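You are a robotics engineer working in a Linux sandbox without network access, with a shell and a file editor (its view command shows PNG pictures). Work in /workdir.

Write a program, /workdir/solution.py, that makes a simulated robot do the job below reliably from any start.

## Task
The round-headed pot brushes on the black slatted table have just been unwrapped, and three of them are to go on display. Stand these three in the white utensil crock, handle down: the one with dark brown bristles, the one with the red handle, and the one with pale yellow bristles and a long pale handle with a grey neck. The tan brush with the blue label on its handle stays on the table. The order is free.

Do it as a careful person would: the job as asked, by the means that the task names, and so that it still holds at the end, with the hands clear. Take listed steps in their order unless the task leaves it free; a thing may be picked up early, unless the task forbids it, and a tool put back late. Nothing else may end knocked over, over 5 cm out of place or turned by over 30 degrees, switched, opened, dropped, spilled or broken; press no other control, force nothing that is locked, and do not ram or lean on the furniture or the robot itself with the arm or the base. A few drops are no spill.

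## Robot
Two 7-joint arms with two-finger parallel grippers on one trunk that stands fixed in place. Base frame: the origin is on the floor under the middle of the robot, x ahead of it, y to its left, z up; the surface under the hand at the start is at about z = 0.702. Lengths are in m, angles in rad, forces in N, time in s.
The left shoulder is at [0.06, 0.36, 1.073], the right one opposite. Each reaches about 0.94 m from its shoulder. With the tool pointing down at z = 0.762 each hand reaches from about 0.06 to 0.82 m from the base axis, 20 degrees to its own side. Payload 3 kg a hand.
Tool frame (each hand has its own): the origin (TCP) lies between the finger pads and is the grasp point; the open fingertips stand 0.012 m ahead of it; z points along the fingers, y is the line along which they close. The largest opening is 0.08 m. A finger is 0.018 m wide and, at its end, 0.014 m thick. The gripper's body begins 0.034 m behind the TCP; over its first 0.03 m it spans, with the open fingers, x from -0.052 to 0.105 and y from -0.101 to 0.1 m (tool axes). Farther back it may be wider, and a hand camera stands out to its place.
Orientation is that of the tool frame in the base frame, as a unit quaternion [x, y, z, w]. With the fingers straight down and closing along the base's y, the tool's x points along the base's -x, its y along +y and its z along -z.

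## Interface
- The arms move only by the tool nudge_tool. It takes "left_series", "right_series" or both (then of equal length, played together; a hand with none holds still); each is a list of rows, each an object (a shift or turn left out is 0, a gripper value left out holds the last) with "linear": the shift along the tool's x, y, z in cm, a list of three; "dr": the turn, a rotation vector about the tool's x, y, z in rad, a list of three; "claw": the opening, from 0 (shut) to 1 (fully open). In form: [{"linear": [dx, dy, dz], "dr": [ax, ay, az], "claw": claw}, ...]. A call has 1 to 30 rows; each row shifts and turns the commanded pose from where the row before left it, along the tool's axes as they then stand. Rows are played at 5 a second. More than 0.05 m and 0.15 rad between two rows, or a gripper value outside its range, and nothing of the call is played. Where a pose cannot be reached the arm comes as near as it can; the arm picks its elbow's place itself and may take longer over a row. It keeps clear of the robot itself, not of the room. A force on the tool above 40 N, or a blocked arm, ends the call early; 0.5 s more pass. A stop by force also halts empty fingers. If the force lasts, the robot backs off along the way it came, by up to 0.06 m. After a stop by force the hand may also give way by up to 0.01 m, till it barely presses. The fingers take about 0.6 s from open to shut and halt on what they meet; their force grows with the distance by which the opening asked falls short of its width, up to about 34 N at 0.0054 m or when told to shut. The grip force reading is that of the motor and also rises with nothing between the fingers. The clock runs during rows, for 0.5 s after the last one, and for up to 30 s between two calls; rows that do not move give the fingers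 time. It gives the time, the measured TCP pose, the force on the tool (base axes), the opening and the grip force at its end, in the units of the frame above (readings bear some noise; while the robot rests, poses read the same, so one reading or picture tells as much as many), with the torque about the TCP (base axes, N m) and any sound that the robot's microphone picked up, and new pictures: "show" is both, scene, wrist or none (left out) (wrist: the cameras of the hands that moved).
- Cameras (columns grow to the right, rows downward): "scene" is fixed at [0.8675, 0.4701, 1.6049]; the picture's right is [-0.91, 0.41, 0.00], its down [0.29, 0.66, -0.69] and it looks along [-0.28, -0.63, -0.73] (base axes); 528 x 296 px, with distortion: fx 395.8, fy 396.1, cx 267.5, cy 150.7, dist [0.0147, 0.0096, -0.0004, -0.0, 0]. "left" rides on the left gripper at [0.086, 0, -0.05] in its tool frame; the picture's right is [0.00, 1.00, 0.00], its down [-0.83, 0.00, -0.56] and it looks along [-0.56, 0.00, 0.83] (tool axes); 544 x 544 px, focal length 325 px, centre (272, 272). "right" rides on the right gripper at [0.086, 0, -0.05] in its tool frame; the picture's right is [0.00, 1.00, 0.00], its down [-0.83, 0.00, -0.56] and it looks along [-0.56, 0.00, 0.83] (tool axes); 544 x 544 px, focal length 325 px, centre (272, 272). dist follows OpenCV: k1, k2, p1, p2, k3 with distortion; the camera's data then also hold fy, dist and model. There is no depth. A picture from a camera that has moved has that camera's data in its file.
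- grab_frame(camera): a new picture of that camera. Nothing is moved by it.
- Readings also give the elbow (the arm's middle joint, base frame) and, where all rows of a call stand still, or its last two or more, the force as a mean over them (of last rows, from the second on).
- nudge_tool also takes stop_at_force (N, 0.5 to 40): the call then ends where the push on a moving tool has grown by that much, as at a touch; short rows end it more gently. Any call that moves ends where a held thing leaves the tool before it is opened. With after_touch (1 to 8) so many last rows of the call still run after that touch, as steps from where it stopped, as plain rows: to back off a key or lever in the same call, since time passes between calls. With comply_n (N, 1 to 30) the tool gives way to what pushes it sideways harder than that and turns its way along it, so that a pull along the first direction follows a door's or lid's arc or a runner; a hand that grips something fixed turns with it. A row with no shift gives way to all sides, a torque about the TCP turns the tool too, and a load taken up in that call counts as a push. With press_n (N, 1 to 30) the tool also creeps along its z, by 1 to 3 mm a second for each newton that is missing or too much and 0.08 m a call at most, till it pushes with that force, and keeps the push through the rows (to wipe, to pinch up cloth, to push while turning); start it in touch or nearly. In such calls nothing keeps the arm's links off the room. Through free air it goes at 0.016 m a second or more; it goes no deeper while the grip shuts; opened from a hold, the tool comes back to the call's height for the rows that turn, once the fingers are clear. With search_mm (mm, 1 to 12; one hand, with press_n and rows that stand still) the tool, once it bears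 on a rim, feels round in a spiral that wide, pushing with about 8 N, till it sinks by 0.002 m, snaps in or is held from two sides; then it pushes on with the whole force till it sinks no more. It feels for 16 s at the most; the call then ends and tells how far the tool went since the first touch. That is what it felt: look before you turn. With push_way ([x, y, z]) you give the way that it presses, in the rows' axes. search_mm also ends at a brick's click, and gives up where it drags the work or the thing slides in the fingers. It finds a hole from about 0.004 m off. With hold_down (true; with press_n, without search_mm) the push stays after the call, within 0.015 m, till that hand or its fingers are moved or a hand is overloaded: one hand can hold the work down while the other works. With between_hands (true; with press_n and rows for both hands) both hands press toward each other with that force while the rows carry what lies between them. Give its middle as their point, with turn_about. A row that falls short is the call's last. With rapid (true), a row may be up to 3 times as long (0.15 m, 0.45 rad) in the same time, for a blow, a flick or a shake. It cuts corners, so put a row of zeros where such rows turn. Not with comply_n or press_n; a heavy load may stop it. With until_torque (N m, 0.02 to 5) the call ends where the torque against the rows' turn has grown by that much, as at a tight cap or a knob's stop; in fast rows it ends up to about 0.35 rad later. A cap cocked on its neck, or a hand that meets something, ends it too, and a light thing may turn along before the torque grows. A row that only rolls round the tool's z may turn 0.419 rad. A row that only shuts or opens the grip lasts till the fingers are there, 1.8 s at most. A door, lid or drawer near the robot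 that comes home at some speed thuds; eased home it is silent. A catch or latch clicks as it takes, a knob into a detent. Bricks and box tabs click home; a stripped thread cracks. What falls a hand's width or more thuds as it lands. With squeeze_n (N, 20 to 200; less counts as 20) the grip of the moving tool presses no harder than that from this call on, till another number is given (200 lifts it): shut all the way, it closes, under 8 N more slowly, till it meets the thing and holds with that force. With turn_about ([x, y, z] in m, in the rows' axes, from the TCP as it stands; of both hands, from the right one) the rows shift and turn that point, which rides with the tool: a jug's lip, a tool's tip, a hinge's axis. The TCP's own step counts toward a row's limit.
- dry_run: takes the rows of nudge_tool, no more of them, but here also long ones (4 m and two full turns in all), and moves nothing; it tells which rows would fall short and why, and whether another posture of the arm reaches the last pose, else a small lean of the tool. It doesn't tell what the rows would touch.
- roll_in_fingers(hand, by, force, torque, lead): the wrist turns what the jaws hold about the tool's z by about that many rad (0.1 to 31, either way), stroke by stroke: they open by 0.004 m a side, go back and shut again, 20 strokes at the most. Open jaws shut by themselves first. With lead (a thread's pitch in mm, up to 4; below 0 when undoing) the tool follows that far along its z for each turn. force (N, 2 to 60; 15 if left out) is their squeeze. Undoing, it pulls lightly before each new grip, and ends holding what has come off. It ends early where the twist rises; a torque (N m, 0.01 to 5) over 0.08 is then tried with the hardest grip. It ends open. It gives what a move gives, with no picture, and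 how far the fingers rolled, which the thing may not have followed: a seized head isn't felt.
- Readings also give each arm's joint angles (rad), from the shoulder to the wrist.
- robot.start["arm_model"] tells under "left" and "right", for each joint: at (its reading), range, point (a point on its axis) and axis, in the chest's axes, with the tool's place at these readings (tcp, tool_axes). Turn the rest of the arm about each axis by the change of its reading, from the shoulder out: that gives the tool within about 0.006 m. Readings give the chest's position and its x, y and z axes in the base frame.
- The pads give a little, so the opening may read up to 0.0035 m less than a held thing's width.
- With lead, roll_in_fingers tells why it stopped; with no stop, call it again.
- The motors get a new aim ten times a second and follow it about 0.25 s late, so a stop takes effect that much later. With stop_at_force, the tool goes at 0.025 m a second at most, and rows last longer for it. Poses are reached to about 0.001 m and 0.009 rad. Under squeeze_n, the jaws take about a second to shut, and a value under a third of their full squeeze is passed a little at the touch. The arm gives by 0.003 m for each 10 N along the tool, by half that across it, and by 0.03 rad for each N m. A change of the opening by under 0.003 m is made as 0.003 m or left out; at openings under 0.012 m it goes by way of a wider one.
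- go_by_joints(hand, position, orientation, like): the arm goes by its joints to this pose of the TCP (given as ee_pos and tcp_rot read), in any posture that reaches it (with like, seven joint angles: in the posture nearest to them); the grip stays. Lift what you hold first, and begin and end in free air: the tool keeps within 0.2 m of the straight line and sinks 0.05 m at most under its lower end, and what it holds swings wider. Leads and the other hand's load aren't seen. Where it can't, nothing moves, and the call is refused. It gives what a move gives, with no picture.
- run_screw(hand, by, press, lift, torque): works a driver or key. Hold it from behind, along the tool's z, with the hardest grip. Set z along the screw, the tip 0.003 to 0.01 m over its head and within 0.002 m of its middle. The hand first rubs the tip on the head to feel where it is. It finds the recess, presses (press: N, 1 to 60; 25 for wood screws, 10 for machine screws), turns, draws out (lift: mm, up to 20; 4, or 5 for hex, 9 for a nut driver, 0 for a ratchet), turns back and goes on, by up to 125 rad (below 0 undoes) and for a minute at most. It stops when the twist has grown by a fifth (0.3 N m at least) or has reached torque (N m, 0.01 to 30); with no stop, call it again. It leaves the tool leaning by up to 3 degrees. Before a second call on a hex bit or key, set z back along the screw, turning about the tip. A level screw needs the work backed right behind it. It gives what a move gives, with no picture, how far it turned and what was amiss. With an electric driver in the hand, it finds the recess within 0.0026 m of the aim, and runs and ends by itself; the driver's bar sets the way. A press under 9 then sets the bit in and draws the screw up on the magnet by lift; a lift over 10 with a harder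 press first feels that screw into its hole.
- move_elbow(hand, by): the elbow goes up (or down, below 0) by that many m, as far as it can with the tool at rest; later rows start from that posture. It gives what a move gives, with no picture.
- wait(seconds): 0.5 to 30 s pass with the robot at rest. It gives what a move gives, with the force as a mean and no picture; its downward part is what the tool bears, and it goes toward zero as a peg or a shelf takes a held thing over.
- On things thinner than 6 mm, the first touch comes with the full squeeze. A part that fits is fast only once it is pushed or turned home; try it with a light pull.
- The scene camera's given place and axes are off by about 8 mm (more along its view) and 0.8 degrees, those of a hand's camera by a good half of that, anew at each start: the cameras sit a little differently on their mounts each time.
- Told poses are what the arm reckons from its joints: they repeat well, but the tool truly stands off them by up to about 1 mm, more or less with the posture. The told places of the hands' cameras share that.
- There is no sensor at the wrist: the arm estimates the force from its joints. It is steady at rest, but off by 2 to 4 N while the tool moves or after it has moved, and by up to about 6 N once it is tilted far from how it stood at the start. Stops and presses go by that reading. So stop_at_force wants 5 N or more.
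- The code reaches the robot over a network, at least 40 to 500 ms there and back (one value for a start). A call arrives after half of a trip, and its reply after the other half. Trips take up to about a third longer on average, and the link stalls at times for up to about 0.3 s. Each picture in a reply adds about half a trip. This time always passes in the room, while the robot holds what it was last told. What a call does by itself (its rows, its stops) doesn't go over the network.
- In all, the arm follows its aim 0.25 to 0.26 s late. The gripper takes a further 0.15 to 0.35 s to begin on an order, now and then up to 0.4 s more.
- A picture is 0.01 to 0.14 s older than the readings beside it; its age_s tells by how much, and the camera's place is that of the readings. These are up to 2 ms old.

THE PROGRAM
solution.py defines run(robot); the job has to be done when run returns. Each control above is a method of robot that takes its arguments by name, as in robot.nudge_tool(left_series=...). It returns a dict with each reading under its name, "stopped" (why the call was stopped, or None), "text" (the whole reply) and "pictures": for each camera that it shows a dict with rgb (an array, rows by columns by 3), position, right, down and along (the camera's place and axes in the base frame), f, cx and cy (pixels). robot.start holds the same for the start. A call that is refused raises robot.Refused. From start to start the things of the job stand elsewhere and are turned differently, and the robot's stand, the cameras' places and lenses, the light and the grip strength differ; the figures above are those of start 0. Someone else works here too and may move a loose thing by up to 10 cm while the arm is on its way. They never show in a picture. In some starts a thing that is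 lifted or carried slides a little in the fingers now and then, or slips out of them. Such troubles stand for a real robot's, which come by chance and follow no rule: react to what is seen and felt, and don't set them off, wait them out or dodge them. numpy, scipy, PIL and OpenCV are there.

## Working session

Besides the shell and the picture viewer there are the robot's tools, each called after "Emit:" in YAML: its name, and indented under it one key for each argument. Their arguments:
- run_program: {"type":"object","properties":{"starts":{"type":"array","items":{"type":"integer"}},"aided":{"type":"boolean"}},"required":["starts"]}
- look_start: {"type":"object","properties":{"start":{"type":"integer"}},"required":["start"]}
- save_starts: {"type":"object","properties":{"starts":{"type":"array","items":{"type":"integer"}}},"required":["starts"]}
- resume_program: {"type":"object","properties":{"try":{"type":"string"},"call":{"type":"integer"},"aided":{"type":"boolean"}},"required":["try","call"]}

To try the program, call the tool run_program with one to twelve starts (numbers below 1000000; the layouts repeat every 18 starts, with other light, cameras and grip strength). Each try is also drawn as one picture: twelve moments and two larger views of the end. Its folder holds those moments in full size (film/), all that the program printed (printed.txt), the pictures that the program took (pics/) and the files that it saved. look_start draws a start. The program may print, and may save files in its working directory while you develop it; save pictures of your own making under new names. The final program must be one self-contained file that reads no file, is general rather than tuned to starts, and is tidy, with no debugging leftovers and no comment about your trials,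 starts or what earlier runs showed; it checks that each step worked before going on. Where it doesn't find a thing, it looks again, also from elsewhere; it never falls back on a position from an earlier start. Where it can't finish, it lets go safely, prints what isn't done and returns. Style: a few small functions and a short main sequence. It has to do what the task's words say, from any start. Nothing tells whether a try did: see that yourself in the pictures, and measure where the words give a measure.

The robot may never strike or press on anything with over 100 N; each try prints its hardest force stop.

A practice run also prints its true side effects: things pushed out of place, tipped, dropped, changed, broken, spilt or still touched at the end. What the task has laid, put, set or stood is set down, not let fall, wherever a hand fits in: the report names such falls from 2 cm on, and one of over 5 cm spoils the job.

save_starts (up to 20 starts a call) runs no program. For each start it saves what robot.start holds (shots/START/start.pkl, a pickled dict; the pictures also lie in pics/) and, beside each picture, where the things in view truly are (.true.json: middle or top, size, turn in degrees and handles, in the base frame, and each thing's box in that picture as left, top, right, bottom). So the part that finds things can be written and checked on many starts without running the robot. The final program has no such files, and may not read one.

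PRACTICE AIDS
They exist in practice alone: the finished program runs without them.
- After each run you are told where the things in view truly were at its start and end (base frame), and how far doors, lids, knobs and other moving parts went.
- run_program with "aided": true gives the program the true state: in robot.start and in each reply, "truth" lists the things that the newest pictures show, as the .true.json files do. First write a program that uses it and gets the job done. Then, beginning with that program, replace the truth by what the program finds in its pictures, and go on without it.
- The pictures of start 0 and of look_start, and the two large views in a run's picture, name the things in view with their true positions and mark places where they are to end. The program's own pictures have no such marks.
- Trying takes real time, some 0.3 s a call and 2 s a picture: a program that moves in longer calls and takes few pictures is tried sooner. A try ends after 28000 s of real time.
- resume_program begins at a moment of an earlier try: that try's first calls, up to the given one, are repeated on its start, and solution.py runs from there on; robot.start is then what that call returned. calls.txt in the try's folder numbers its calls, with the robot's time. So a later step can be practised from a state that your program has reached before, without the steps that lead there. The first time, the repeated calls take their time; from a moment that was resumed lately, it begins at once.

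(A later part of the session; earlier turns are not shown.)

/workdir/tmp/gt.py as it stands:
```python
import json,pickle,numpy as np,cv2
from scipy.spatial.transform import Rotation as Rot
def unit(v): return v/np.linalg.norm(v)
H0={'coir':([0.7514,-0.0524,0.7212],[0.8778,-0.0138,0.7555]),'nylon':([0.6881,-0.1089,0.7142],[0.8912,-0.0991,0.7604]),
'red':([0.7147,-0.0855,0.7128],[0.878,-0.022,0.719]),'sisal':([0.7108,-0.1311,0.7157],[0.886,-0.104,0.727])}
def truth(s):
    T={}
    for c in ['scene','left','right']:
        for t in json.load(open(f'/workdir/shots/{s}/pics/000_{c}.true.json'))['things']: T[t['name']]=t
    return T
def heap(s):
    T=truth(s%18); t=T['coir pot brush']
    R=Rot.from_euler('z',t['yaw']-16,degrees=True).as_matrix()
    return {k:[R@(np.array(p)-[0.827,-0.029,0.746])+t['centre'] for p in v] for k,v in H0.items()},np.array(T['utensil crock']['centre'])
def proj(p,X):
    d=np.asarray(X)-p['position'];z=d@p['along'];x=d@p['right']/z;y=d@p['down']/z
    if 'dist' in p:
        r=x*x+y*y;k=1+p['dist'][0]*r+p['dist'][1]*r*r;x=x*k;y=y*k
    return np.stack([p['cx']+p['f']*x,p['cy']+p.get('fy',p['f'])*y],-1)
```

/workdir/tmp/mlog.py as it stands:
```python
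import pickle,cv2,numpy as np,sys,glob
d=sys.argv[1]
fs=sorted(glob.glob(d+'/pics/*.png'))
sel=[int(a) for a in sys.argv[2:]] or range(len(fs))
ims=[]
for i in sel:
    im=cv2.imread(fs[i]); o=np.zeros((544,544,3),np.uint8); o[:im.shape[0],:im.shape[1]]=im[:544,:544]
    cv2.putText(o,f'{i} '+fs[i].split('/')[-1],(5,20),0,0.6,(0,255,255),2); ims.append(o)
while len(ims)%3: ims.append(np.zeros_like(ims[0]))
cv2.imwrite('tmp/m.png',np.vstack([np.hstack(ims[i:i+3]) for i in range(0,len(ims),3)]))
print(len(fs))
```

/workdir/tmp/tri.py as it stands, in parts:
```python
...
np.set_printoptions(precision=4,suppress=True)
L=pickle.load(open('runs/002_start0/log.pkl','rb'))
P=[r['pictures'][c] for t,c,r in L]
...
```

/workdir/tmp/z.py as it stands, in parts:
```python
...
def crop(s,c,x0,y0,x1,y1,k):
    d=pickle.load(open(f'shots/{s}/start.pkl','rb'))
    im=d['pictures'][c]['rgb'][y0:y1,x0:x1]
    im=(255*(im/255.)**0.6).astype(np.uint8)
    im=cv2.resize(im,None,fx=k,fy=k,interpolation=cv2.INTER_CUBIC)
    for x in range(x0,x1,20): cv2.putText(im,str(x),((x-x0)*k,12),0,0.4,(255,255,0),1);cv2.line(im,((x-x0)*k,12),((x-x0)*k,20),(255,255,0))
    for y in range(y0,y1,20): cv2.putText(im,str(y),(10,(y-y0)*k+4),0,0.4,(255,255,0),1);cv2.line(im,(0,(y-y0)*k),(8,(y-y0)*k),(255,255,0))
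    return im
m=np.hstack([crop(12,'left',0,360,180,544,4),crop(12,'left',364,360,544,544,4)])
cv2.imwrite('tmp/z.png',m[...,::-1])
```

```bash
cd /workdir; cat > tmp/cal.py <<'E'
import sys,glob,time;sys.path.insert(0,'tmp')
from gt import *
from scipy.ndimage import map_coordinates
np.set_printoptions(precision=4,suppress=True,linewidth=200)
CAMP=np.array([0.086,0,-0.05]); al=unit(np.array([-0.5608,0,0.828])); ri=np.array([0,1.,0]); dn=np.cross(al,ri)
C=np.c_[ri,dn,al]
def ray(u,v): return C@np.array([(u-272)/325.4,(v-272)/325.4,1])
def load(d,c):
    j=json.load(open(f'{d}/pics/000_{c}.json')); j['rgb']=cv2.imread(f'{d}/pics/000_{c}.png')[...,::-1]; return j
if __name__=='__main__':
  for uv in [(96,363),(67.5,410.5),(72,411),(434,362),(458,409.5),(454,410)]:
    r=ray(*uv);print(uv,CAMP+r*(0.009-CAMP[0])/r[0])
  for uv in [(93,447),(435.5,446)]:
    r=ray(*uv);print(uv,CAMP+r*(-0.009-CAMP[0])/r[0])
  def edges(par):
    y1,z0,z1,y2,z2=par
    t=np.linspace(0.05,0.95,14)[:,None]
    e=np.vstack([np.array([0.009,y1,z0])*(1-t)+t*np.array([0.009,y1,z1]),np.array([0.009,y2,z2])*(1-t)+t*np.array([-0.009,y2,z2])])
    return np.vstack([e,e*[1,-1,1]])
  def score(L,E,T,gap):
    o=np.sign(E[:,1:2])*[0,gap,0]
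    def s(P):
        d=(P[None]-CAMP-T[:,None])@C
        return cv2.remap(L,(272+325.4*d[...,0]/d[...,2]).astype('f4'),(272+325.4*d[...,1]/d[...,2]).astype('f4'),cv2.INTER_LINEAR,borderMode=cv2.BORDER_REPLICATE)
    return np.tanh((s(E+o)-s(E-o))/0.8).mean(1)
  ds=[f'shots/{s}' for s in range(18)]+sorted(glob.glob('runs/004*'))
  Ls=[np.log(load(d,c)['rgb'].astype('f4').mean(2)+8) for d in ds for c in ['left','right']]
  par=np.array([0.0495,0.010,-0.010,0.0485,-0.010])
  from scipy.optimize import minimize
  for it in range(3):
    E=edges(par);Ts=[];Q=[]
    for L in Ls:
        g=np.arange(-.009,.0091,.0008);T=np.stack(np.meshgrid(g,g,g),-1).reshape(-1,3)
        t=T[score(L,E,T,0.0008).argmax()]
        g=np.arange(-.0012,.00121,.0002);T=t+np.stack(np.meshgrid(g,g,g),-1).reshape(-1,3)
        s=score(L,E,T,0.0004);Ts.append(T[s.argmax()]);Q.append(s.max())
    Ts=np.array(Ts);print('mean',Ts.mean(0),'std',Ts.std(0),'max',np.abs(Ts).max(0),np.min(Q),np.mean(Q))
    Tc=Ts-Ts.mean(0)*[0,1,1]
    r=minimize(lambda p:-np.mean([score(L,edges([p[0],p[2]+.02,p[2],p[1],p[2]]),t[None],0.0004)[0] for L,t in zip(Ls,Tc)]),par[[0,3,4]],method='Nelder-Mead',options=dict(initial_simplex=par[[0,3,4]]+np.vstack([np.zeros(3),np.eye(3)*0.001]),xatol=2e-5))
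    p=r.x;par=np.array([p[0],p[2]+.02,p[2],p[1],p[2]]);print(par,r.fun)
  print(np.round(np.c_[Ts*1000,Q],2)[::3].T)
E
python3 tmp/cal.py
```

```text
(96, 363) [ 0.009  -0.0526  0.0152]
(67.5, 410.5) [ 0.009  -0.053  -0.0003]
(72, 411) [ 0.009  -0.0518 -0.0005]
(434, 362) [0.009  0.0485 0.0156]
(458, 409.5) [ 0.009   0.0483 -0.    ]
(454, 410) [ 0.009   0.0472 -0.0002]
(93, 447) [-0.009  -0.0519 -0.0003]
(435.5, 446) [-0.009   0.0476 -0.    ]
mean [ 0.0003  0.0002 -0.0048] std [0.0039 0.0034 0.0043] max [0.008  0.0082 0.0102] 0.37278032 0.7080171
[ 0.0495  0.0112 -0.0088  0.0481 -0.0088] -0.32050973176956177
mean [ 0.0007  0.0001 -0.0035] std [0.0039 0.0031 0.0045] max [0.0098 0.0072 0.0102] 0.36452764 0.7262084
[ 0.0495  0.0115 -0.0085  0.0477 -0.0085] -0.3482426106929779
mean [ 0.0008 -0.0001 -0.0029] std [0.0038 0.0032 0.0044] max [0.0088 0.0092 0.0096] 0.37832063 0.71759963
[ 0.0495  0.0115 -0.0085  0.0471 -0.0085] -0.3502752184867859
[[-0.4  -2.4   1.4   1.    7.2  -2.6   5.4   2.4  -2.   -5.6   5.    6.8  -3.8   1.    2.4  -4.   -3.8  -3.8 ]
 [ 0.    1.8   2.    3.6   1.2  -4.2   0.4  -1.2   2.4  -0.6  -2.4  -4.8   3.8  -0.2   0.4  -1.6  -3.    3.6 ]
 [ 3.2   2.2  -1.   -1.8  -7.6   1.6  -2.6  -9.6  -6.2  -8.4  -4.   -6.2   3.2  -6.6  -7.4   0.   -0.4   3.8 ]
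 [ 0.69  0.76  0.75  0.73  0.7   0.64  0.73  0.79  0.8   0.43  0.72  0.79  0.73  0.76  0.72  0.8   0.78  0.71]]
```

```bash
cd /workdir; sed -i 's/par=np.array(\[0.0495,0.010,-0.010,0.0485,-0.010\])/par=np.array([0.0505,0.0115,-0.004,0.0495,-0.004])/; s/p\[2\]+.02/p[2]+.0155/g' tmp/cal.py; python3 tmp/cal.py | tail -10
```

```text
mean [0.0022 0.0004 0.0001] std [0.0036 0.0032 0.0046] max [0.0098 0.0084 0.0092] 0.43460009 0.83040386
[ 0.0506  0.0112 -0.0043  0.0493 -0.0043] -0.5687607526779175
mean [ 0.0023  0.0004 -0.0001] std [0.0036 0.0032 0.0047] max [0.0098 0.0084 0.0096] 0.43928978 0.82965064
[ 0.0506  0.0113 -0.0042  0.0495 -0.0042] -0.5163959860801697
mean [ 0.0022  0.0004 -0.0001] std [0.0036 0.0032 0.0046] max [0.0098 0.0084 0.009 ] 0.43697974 0.83074343
[ 0.0506  0.0113 -0.0042  0.0494 -0.0042] -0.5711632966995239
[[ 1.2  -0.8   3.    2.6   9.   -1.    7.    4.2  -0.4   0.    6.6   8.4  -2.4   2.8   4.2  -2.4  -2.2  -2.4 ]
 [ 0.    1.8   2.    3.8   1.2  -4.4   0.6  -1.2   2.4   2.   -2.4  -4.8   3.8  -0.4   0.4  -1.6  -3.2   3.8 ]
 [ 6.    5.    1.8   0.8  -5.2   4.4   0.2  -7.2  -3.8  -8.4  -1.2  -3.6   6.2  -4.   -5.    2.6   2.4   6.8 ]
 [ 0.83  0.89  0.87  0.85  0.8   0.78  0.86  0.88  0.92  0.81  0.86  0.88  0.87  0.86  0.84  0.9   0.88  0.83]]
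```

```bash
cd /workdir; cat > tmp/cal2.py <<'E'
from cal import *
def edges(w,t1,t2,z2,ln=0.0155):
    t=np.linspace(0.03,0.97,14)[:,None];y1=w/2+t1;y2=w/2+t2
    e=np.vstack([np.array([0.009,y1,z2+ln])*(1-t)+t*np.array([0.009,y1,z2]),np.array([0.009,y2,z2])*(1-t)+t*np.array([-0.009,y2,z2])])
    return np.vstack([e,e*[1,-1,1]])
def uv(P,T):
    d=(P[None]-CAMP-T[:,None])@C
    return (272+325.4*d[...,0]/d[...,2]).astype('f4'),(272+325.4*d[...,1]/d[...,2]).astype('f4')
def score(L,E,T,gap):
    o=np.sign(E[:,1:2])*[0,gap,0]
    s=lambda P: np.concatenate([cv2.remap(L,*uv(P,T[i:i+30000]),cv2.INTER_LINEAR,borderMode=cv2.BORDER_REPLICATE) for i in range(0,len(T),30000)])
    return np.tanh((s(E+o)-s(E-o))/0.5).mean(1)
def cal(rgb,E):
    L=np.log(rgb.astype('f4').mean(2)+8)
    g=np.arange(-.014,.0141,.001);T=np.stack(np.meshgrid(g,g,g),-1).reshape(-1,3)
    t=T[score(L,E,T,0.0008).argmax()]
    g=np.arange(-.002,.00201,.0002);T=t+np.stack(np.meshgrid(g,g,g),-1).reshape(-1,3)
    s=score(L,E,T,0.0003);return T[s.argmax()],s.max()
par=(0.0092,0.008,-0.0055,0.015)
for d in sorted(glob.glob('runs/004*'))[:5]:
    Lg=pickle.load(open(d+'/log.pkl','rb'))
    print(d,cal(load(d,'right')['rgb'],edges(0.08,*par)),[(t,cal(r['pictures'][c]['rgb'],edges(w,*par))[0]) for (t,c,r),w in [(Lg[1],0.036),(Lg[4],0.06)]])
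ds=[f'shots/{s}' for s in range(18)]+sorted(glob.glob('runs/004*'))
E=edges(0.08,*par);res=[(cal(load(d,c)['rgb'],E),d,c) for d in ds for c in ['left','right']]
Ts=np.array([r[0][0] for r in res]);print(Ts.mean(0),Ts.std(0),np.abs(Ts).max(0),np.sort([r[0][1] for r in res])[:8])
ims=[]
for (t,q),d,c in sorted(res,key=lambda r:r[0][1])[:6]:
    im=(255*(load(d,c)['rgb']/255)**0.6).astype(np.uint8).copy();u,v=uv(E,t[None])
    for a,b in zip(u[0],v[0]): cv2.circle(im,(int(a+.5),int(b+.5)),1,(255,0,0),-1)
    ims.append(im[330:500]);print(d,c,t,q)
cv2.imwrite('tmp/z.png',np.vstack([np.hstack(ims[:3]),np.hstack(ims[3:])])[...,::-1])
E
PYTHONPATH=tmp python3 tmp/cal2.py
```

```text
Traceback (most recent call last):
  File "/workdir/tmp/cal2.py", line 1, in <module>
    from cal import *
  File "/workdir/tmp/cal.py", line 2, in <module>
    from gt import *
  File "/workdir/tmp/gt.py", line 1, in <module>
    import json,pickle,numpy as np,cv2
ModuleNotFoundError: No module named 'cv2'
```

View /workdir/tmp/z.png

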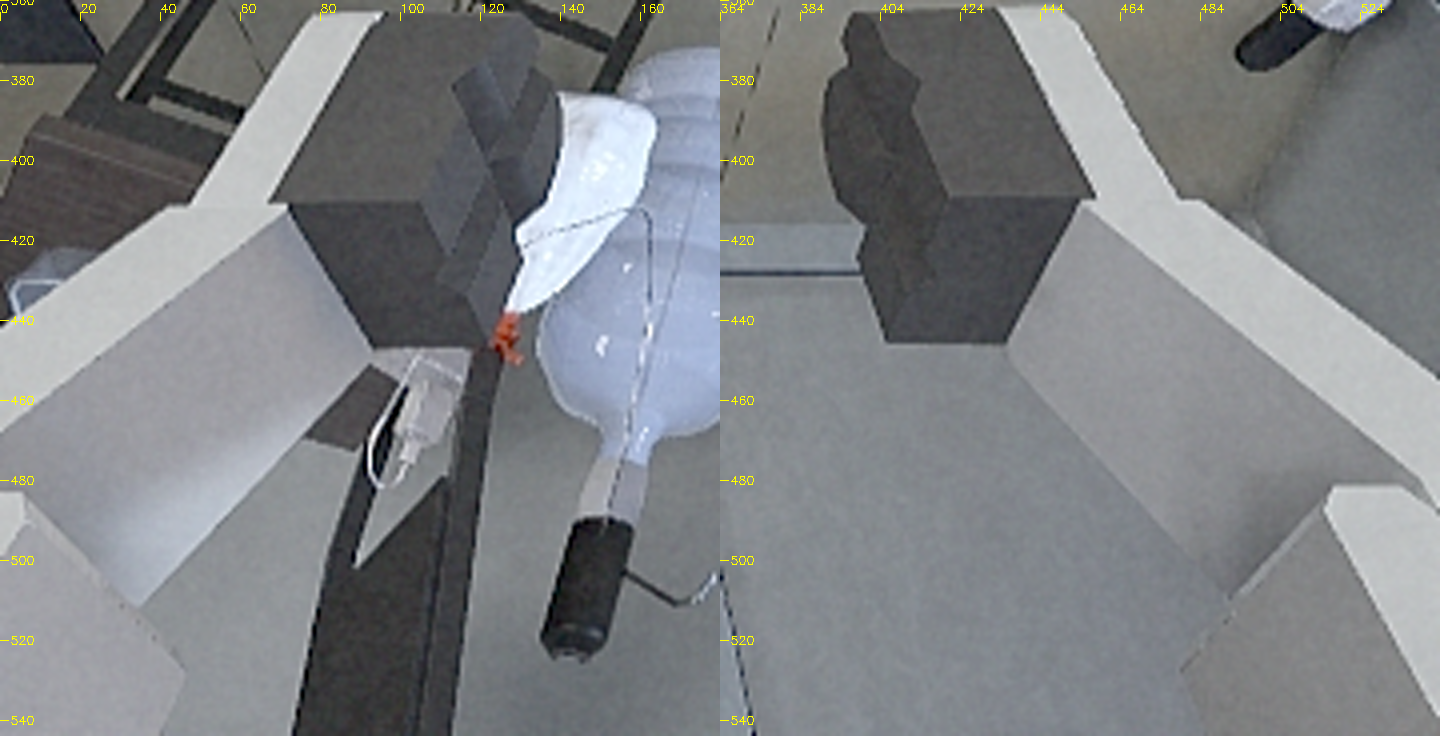

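```bash
cd /workdir; python3 tmp/cal2.py
```

```text
runs/004_start108 (array([-0.004 ,  0.007 ,  0.0046]), np.float32(0.90822875)) [('pre', array([-0.0038,  0.0072,  0.0044])), ('given', array([-0.0042,  0.007 ,  0.0048]))]
runs/004_start126 (array([ 0.0006, -0.0002, -0.0038]), np.float32(0.917998)) [('pre', array([-0.    , -0.0004, -0.0036])), ('given', array([ 0.0004, -0.0004, -0.0036]))]
runs/004_start144 (array([-0.0028,  0.0024, -0.0026]), np.float32(0.9266528)) [('pre', array([-0.0036,  0.0024, -0.0024])), ('given', array([-0.003 ,  0.0024, -0.0024]))]
runs/004_start18 (array([-0.0028, -0.0036,  0.0086]), np.float32(0.7251037)) [('pre', array([-0.0024, -0.0034,  0.0082])), ('given', array([-0.003 , -0.0036,  0.0086]))]
runs/004_start36 (array([-0.0046, -0.0016,  0.0026]), np.float32(0.9519116)) [('pre', array([-0.0046, -0.0016,  0.0026])), ('given', array([-0.0046, -0.0016,  0.0028]))]
[ 0.0005  0.0001 -0.0003] [0.0039 0.0029 0.0048] [0.013  0.007  0.0116] [0.7048 0.7186 0.7251 0.7615 0.7675 0.8153 0.817  0.8399]
runs/004_start144 left [-0.0028  0.0014 -0.0008] 0.70475006
runs/004_start90 left [-0.0044 -0.0034  0.0116] 0.7186268
runs/004_start18 right [-0.0028 -0.0036  0.0086] 0.7251037
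shots/2 right [ 0.0048 -0.0038 -0.002 ] 0.76152176
shots/10 left [ 0.0006  0.0006 -0.0008] 0.7675403
shots/7 right [-0.003  -0.0044  0.0044] 0.8152752
```

```bash
cd /workdir; cat > tmp/col2.py <<'E'
import sys;sys.path.insert(0,'tmp')
src=open('tmp/cal2.py').read().split('par=(0.0092')[0];exec(src)
par=(0.0092,0.008,-0.0055,0.015);E=edges(0.08,*par)
pics=[]
def fix(p,t):
    p=dict(p)
    for k in ['position','right','down','along']: p[k]=np.array(p[k])
    p['position']=p['position']+np.c_[p['right'],p['down'],p['along']]@(C.T@t);return p
for s in range(18):
    for c in ['left','right']:
        p=load(f'shots/{s}',c);pics.append((s,'start',fix(p,cal(p['rgb'],E)[0])))
    pics.append((s,'scene',fix(load(f'shots/{s}','scene'),np.zeros(3))))
for d in sorted(glob.glob('runs/004*'))+['runs/002_start0']:
    s=int(d.split('start')[1]);T={c:cal(load(d,c)['rgb'],E)[0] for c in ['left','right']}
    for i,(t,c,r) in enumerate(pickle.load(open(d+'/log.pkl','rb'))):
        if c!='scene': pics.append((s,f'{t}{i}',fix(r['pictures'][c],T[c])))
pickle.dump(pics,open('tmp/pics.pkl','wb'))
E
python3 tmp/col2.py; cat > tmp/col3.py <<'E'
import sys;sys.path.insert(0,'tmp')
from gt import *
pics=pickle.load(open('tmp/pics.pkl','rb'))
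rng=np.random.default_rng(0)
cols={'cwood':(0,255,255),'nwood':(255,255,0),'red':(0,0,255),'coir':(0,80,160),'nylon':(200,255,200),'olive':(0,200,0),'sisalh':(0,150,255),'sisal':(255,0,255),'table':(255,0,0),'floor':(128,128,128),'crock':(255,255,255)}
plot=np.zeros((800,1200,3),np.uint8);S={k:[] for k in cols}
for s,t,p in pics:
    if t not in('start','far0') and not t.isdigit(): continue
    H,c=heap(s)
    u=unit(H['coir'][1]-H['coir'][0]);side=np.cross([0,0,1],u)
    def line(k,a,b,w=0.003): return H[k][0]+unit(H[k][1]-H[k][0])*rng.uniform(a,b,(60,1))+side*rng.uniform(-w,w,(60,1))
    def disc(k,r=0.02,o=0): return H[k][1]+o+rng.uniform(-r,r,(60,3))*[1,1,0]
    P={'cwood':line('coir',.03,.08),'nwood':line('nylon',.02,.13),'red':line('red',.005,.03),'coir':disc('coir'),'nylon':disc('nylon'),'sisalh':line('sisal',.005,.03,.002),'table':line('coir',-.15,-.1,.02)}
    if p['position'][1]>H['coir'][1][1]+.05 and s%18 not in(2,5):
        P['olive']=disc('red',.004,side*.027-u*.015);P['floor']=disc('red',.05,side*.2)
    if s%18 not in(2,5):P['sisal']=disc('sisal',.004,-u*.027-side*.015)
    P['crock']=c+rng.uniform(-.03,.03,(60,3))
    im=cv2.GaussianBlur(p['rgb'].astype('f4'),(0,0),1)
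    for k,X in P.items():
        uv=proj(p,X).astype('f4')
        if uv.min()<0 or uv[:,0].max()>543 or uv[:,1].max()>365: continue
        v=cv2.remap(im,uv[None,:,0],uv[None,:,1],1)[0]
        l=np.log(v+6);f=np.c_[l[:,0]-l[:,1],l[:,1]-l[:,2],l.mean(1)]
        S[k].append(np.median(f,0))
        for a,b,_ in f[:25]: cv2.circle(plot,(int(200+a*700),int(600-b*500)),1,cols[k],-1)
for a in np.arange(-.2,1.4,.1): cv2.putText(plot,f'{a:.1f}',(int(190+a*700),790),0,.4,(255,255,255))
for b in np.arange(-.3,1.2,.1): cv2.putText(plot,f'{b:.1f}',(0,int(605-b*500)),0,.4,(255,255,255))
np.set_printoptions(precision=2,suppress=True)
for i,(k,v) in enumerate(S.items()):
    cv2.putText(plot,k,(1050,20+20*i),0,.6,cols[k]);v=np.array(v);print(k,len(v),np.percentile(v,3,0),np.median(v,0),np.percentile(v,97,0))
cv2.imwrite('tmp/z.png',plot)
E
python3 tmp/col3.py
```

```text
cwood 49 [0.01 0.06 4.78] [0.07 0.13 5.1 ] [0.11 0.22 5.32]
nwood 49 [0.03 0.09 4.72] [0.09 0.15 5.  ] [0.13 0.22 5.26]
red 49 [ 0.75 -0.03  3.77] [0.99 0.12 4.08] [1.12 0.25 4.45]
coir 35 [0.26 0.39 3.24] [0.33 0.49 3.6 ] [0.38 0.62 3.89]
nylon 35 [-0.06  0.15  4.34] [-0.02  0.21  4.95] [0.04 0.33 5.22]
olive 17 [-0.02  0.34  3.85] [0.06 0.46 4.36] [0.16 0.58 4.75]
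sisalh 49 [0.14 0.18 4.28] [0.22 0.37 4.62] [0.28 0.45 4.97]
sisal 45 [-0.06 -0.07  4.02] [0.18 0.52 4.36] [0.24 0.64 4.99]
table 40 [-0.05 -0.12  3.27] [-0.01 -0.06  3.67] [0.05 0.03 3.96]
floor 16 [-0.05  0.08  4.42] [-0.    0.11  4.77] [0.03 0.17 5.  ]
crock 5 [0.   0.02 4.26] [0.02 0.04 4.41] [0.05 0.08 4.56]
```

View /workdir/tmp/z.png

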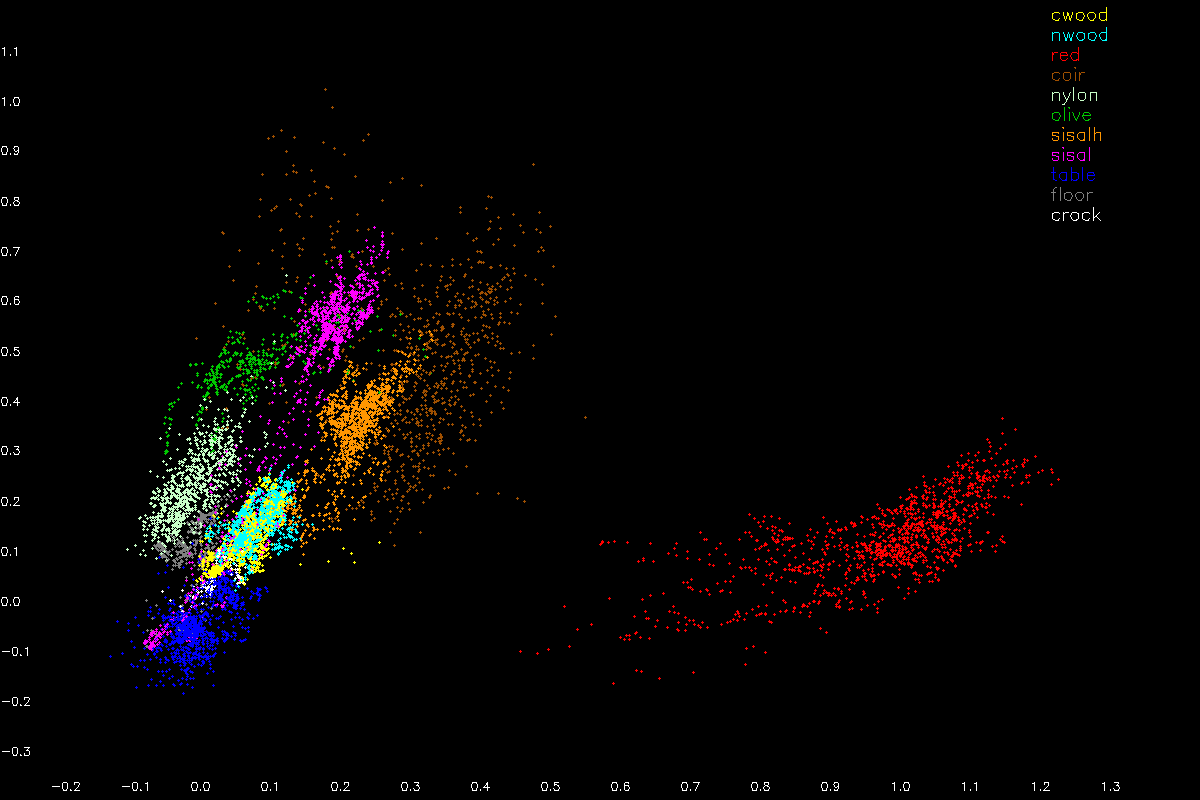

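```bash
cd /workdir; cat > tmp/col4.py <<'E'
import sys;sys.path.insert(0,'tmp')
from gt import *
pics=pickle.load(open('tmp/pics.pkl','rb'))
rng=np.random.default_rng(0);rows=[]
for s,t,p in pics:
    if t not in('start','far0','pre1') and not t.isdigit(): continue
    H,c=heap(s)
    im=cv2.GaussianBlur(p['rgb'].astype('f4'),(0,0),1);l=np.log(im+6);F=np.dstack([l[...,0]-l[...,1],l[...,1]-l[...,2],l.mean(2)])
    def med(X):
        uv=proj(p,X).astype('f4')
        if uv.min()<0 or uv[:,0].max()>543 or uv[:,1].max()>385: return np.full(3,np.nan)
        return np.median(cv2.remap(F,uv[None,:,0],uv[None,:,1],1)[0],0)
    w=med(H['coir'][0]+unit(H['coir'][1]-H['coir'][0])*rng.uniform(.03,.08,(60,1)))
    ny=med(H['nylon'][1]+rng.uniform(-.02,.02,(60,3))*[1,1,0])
    f=F.reshape(-1,3);n=f[np.hypot(f[:,0],f[:,1])<0.25]
    refs=[np.median(f,0),np.median(n[n[:,2]>np.percentile(n[:,2],90)],0),np.median(n[n[:,2]<np.percentile(n[:,2],35)],0),np.median(np.vstack([F[440:480,20:50].reshape(-1,3),F[440:480,494:524].reshape(-1,3)]),0),np.median(F[400:].reshape(-1,3),0),n.mean(0)]
    rows.append(np.r_[w,ny,np.ravel(refs)])
r=np.array(rows);np.set_printoptions(precision=3,suppress=True)
for nm,o in [('wood',0),('nylon',3)]:
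    k=r[~np.isnan(r[:,o])];print(nm,len(k),k[:,o:o+3].mean(0),k[:,o:o+3].std(0))
    for i,n in enumerate(['median','bright','dark','finger','low','mean']):
        x=k[:,6+3*i:9+3*i];y=k[:,o:o+3];sl=[np.polyfit(x[:,j],y[:,j],1)[0] for j in range(3)]
        print('  ',n,'ref',x.mean(0),'res',(y-x).std(0),'slope',np.array(sl),(y-x*sl).std(0))
E
python3 tmp/col4.py; python3 tmp/mlog.py runs/004_start18 5 6 7 8 9 12 13 14 15 16 19 23 | tail -1; python3 -c "
import cv2;m=cv2.imread('tmp/m.png');m=cv2.resize(m,None,fx=.7,fy=.7,interpolation=cv2.INTER_AREA);h=m.shape[0]//2;import numpy as np;cv2.imwrite('tmp/m.png',np.hstack([m[:h],m[h:]]))"
```

```text
wood 57 [0.068 0.133 5.056] [0.03  0.048 0.16 ]
   median ref [-0.012 -0.001  4.276] res [0.017 0.056 0.258] slope [0.997 0.277 0.214] [0.017 0.047 0.149]
   bright ref [-0.028 -0.008  5.222] res [0.022 0.049 0.139] slope [0.881 0.464 0.591] [0.021 0.044 0.117]
   dark ref [-0.004 -0.038  3.515] res [0.02  0.049 0.256] slope [0.776 0.476 0.251] [0.019 0.044 0.143]
   finger ref [-0.038 -0.014  4.859] res [0.024 0.042 0.272] slope [0.784 0.748 0.24 ] [0.023 0.041 0.142]
   low ref [-0.044 -0.03   4.497] res [0.023 0.038 0.153] slope [0.821 0.967 0.559] [0.022 0.038 0.14 ]
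   mean ref [-0.015  0.006  4.222] res [0.017 0.053 0.172] slope [1.024 0.308 0.447] [0.017 0.047 0.133]
nylon 41 [-0.014  0.219  4.844] [0.031 0.051 0.248]
   median ref [-0.012 -0.001  4.305] res [0.018 0.019 0.443] slope [ 1.004  1.053 -0.49 ] [0.018 0.019 0.212]
   bright ref [-0.028 -0.017  5.238] res [0.026 0.04  0.159] slope [0.737 1.136 1.174] [0.025 0.04  0.157]
   dark ref [-0.002 -0.034  3.578] res [0.019 0.028 0.419] slope [ 0.821  0.98  -0.509] [0.018 0.028 0.216]
   finger ref [-0.036 -0.02   4.874] res [0.017 0.038 0.27 ] slope [1.01  1.194 0.38 ] [0.017 0.037 0.233]
   low ref [-0.046 -0.03   4.51 ] res [0.017 0.037 0.199] slope [1.024 1.116 1.123] [0.017 0.037 0.199]
   mean ref [-0.016  0.006  4.257] res [0.017 0.02  0.343] slope [ 1.028  1.189 -0.549] [0.017 0.018 0.231]
24Traceback (most recent call last):
  File "<string>", line 2, in <module>
    import cv2;m=cv2.imread('tmp/m.png');m=cv2.resize(m,None,fx=.7,fy=.7,interpolation=cv2.INTER_AREA);h=m.shape[0]//2;import numpy as np;cv2.imwrite('tmp/m.png',np.hstack([m[:h],m[h:]]))
                                                                                                                                                                  ~~~~~~~~~^^^^^^^^^^^^^^^
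    return _nx.concatenate(arrs, 1, dtype=dtype, casting=casting)
           ~~~~~~~~~~~~~~~^^^^^^^^^^^^^^^^^^^^^^^^^^^^^^^^^^^^^^^
ValueError: all the input array dimensions except for the concatenation axis must match exactly, but along dimension 0, the array at index 0 has size 761 and the array at index 1 has size 762
```

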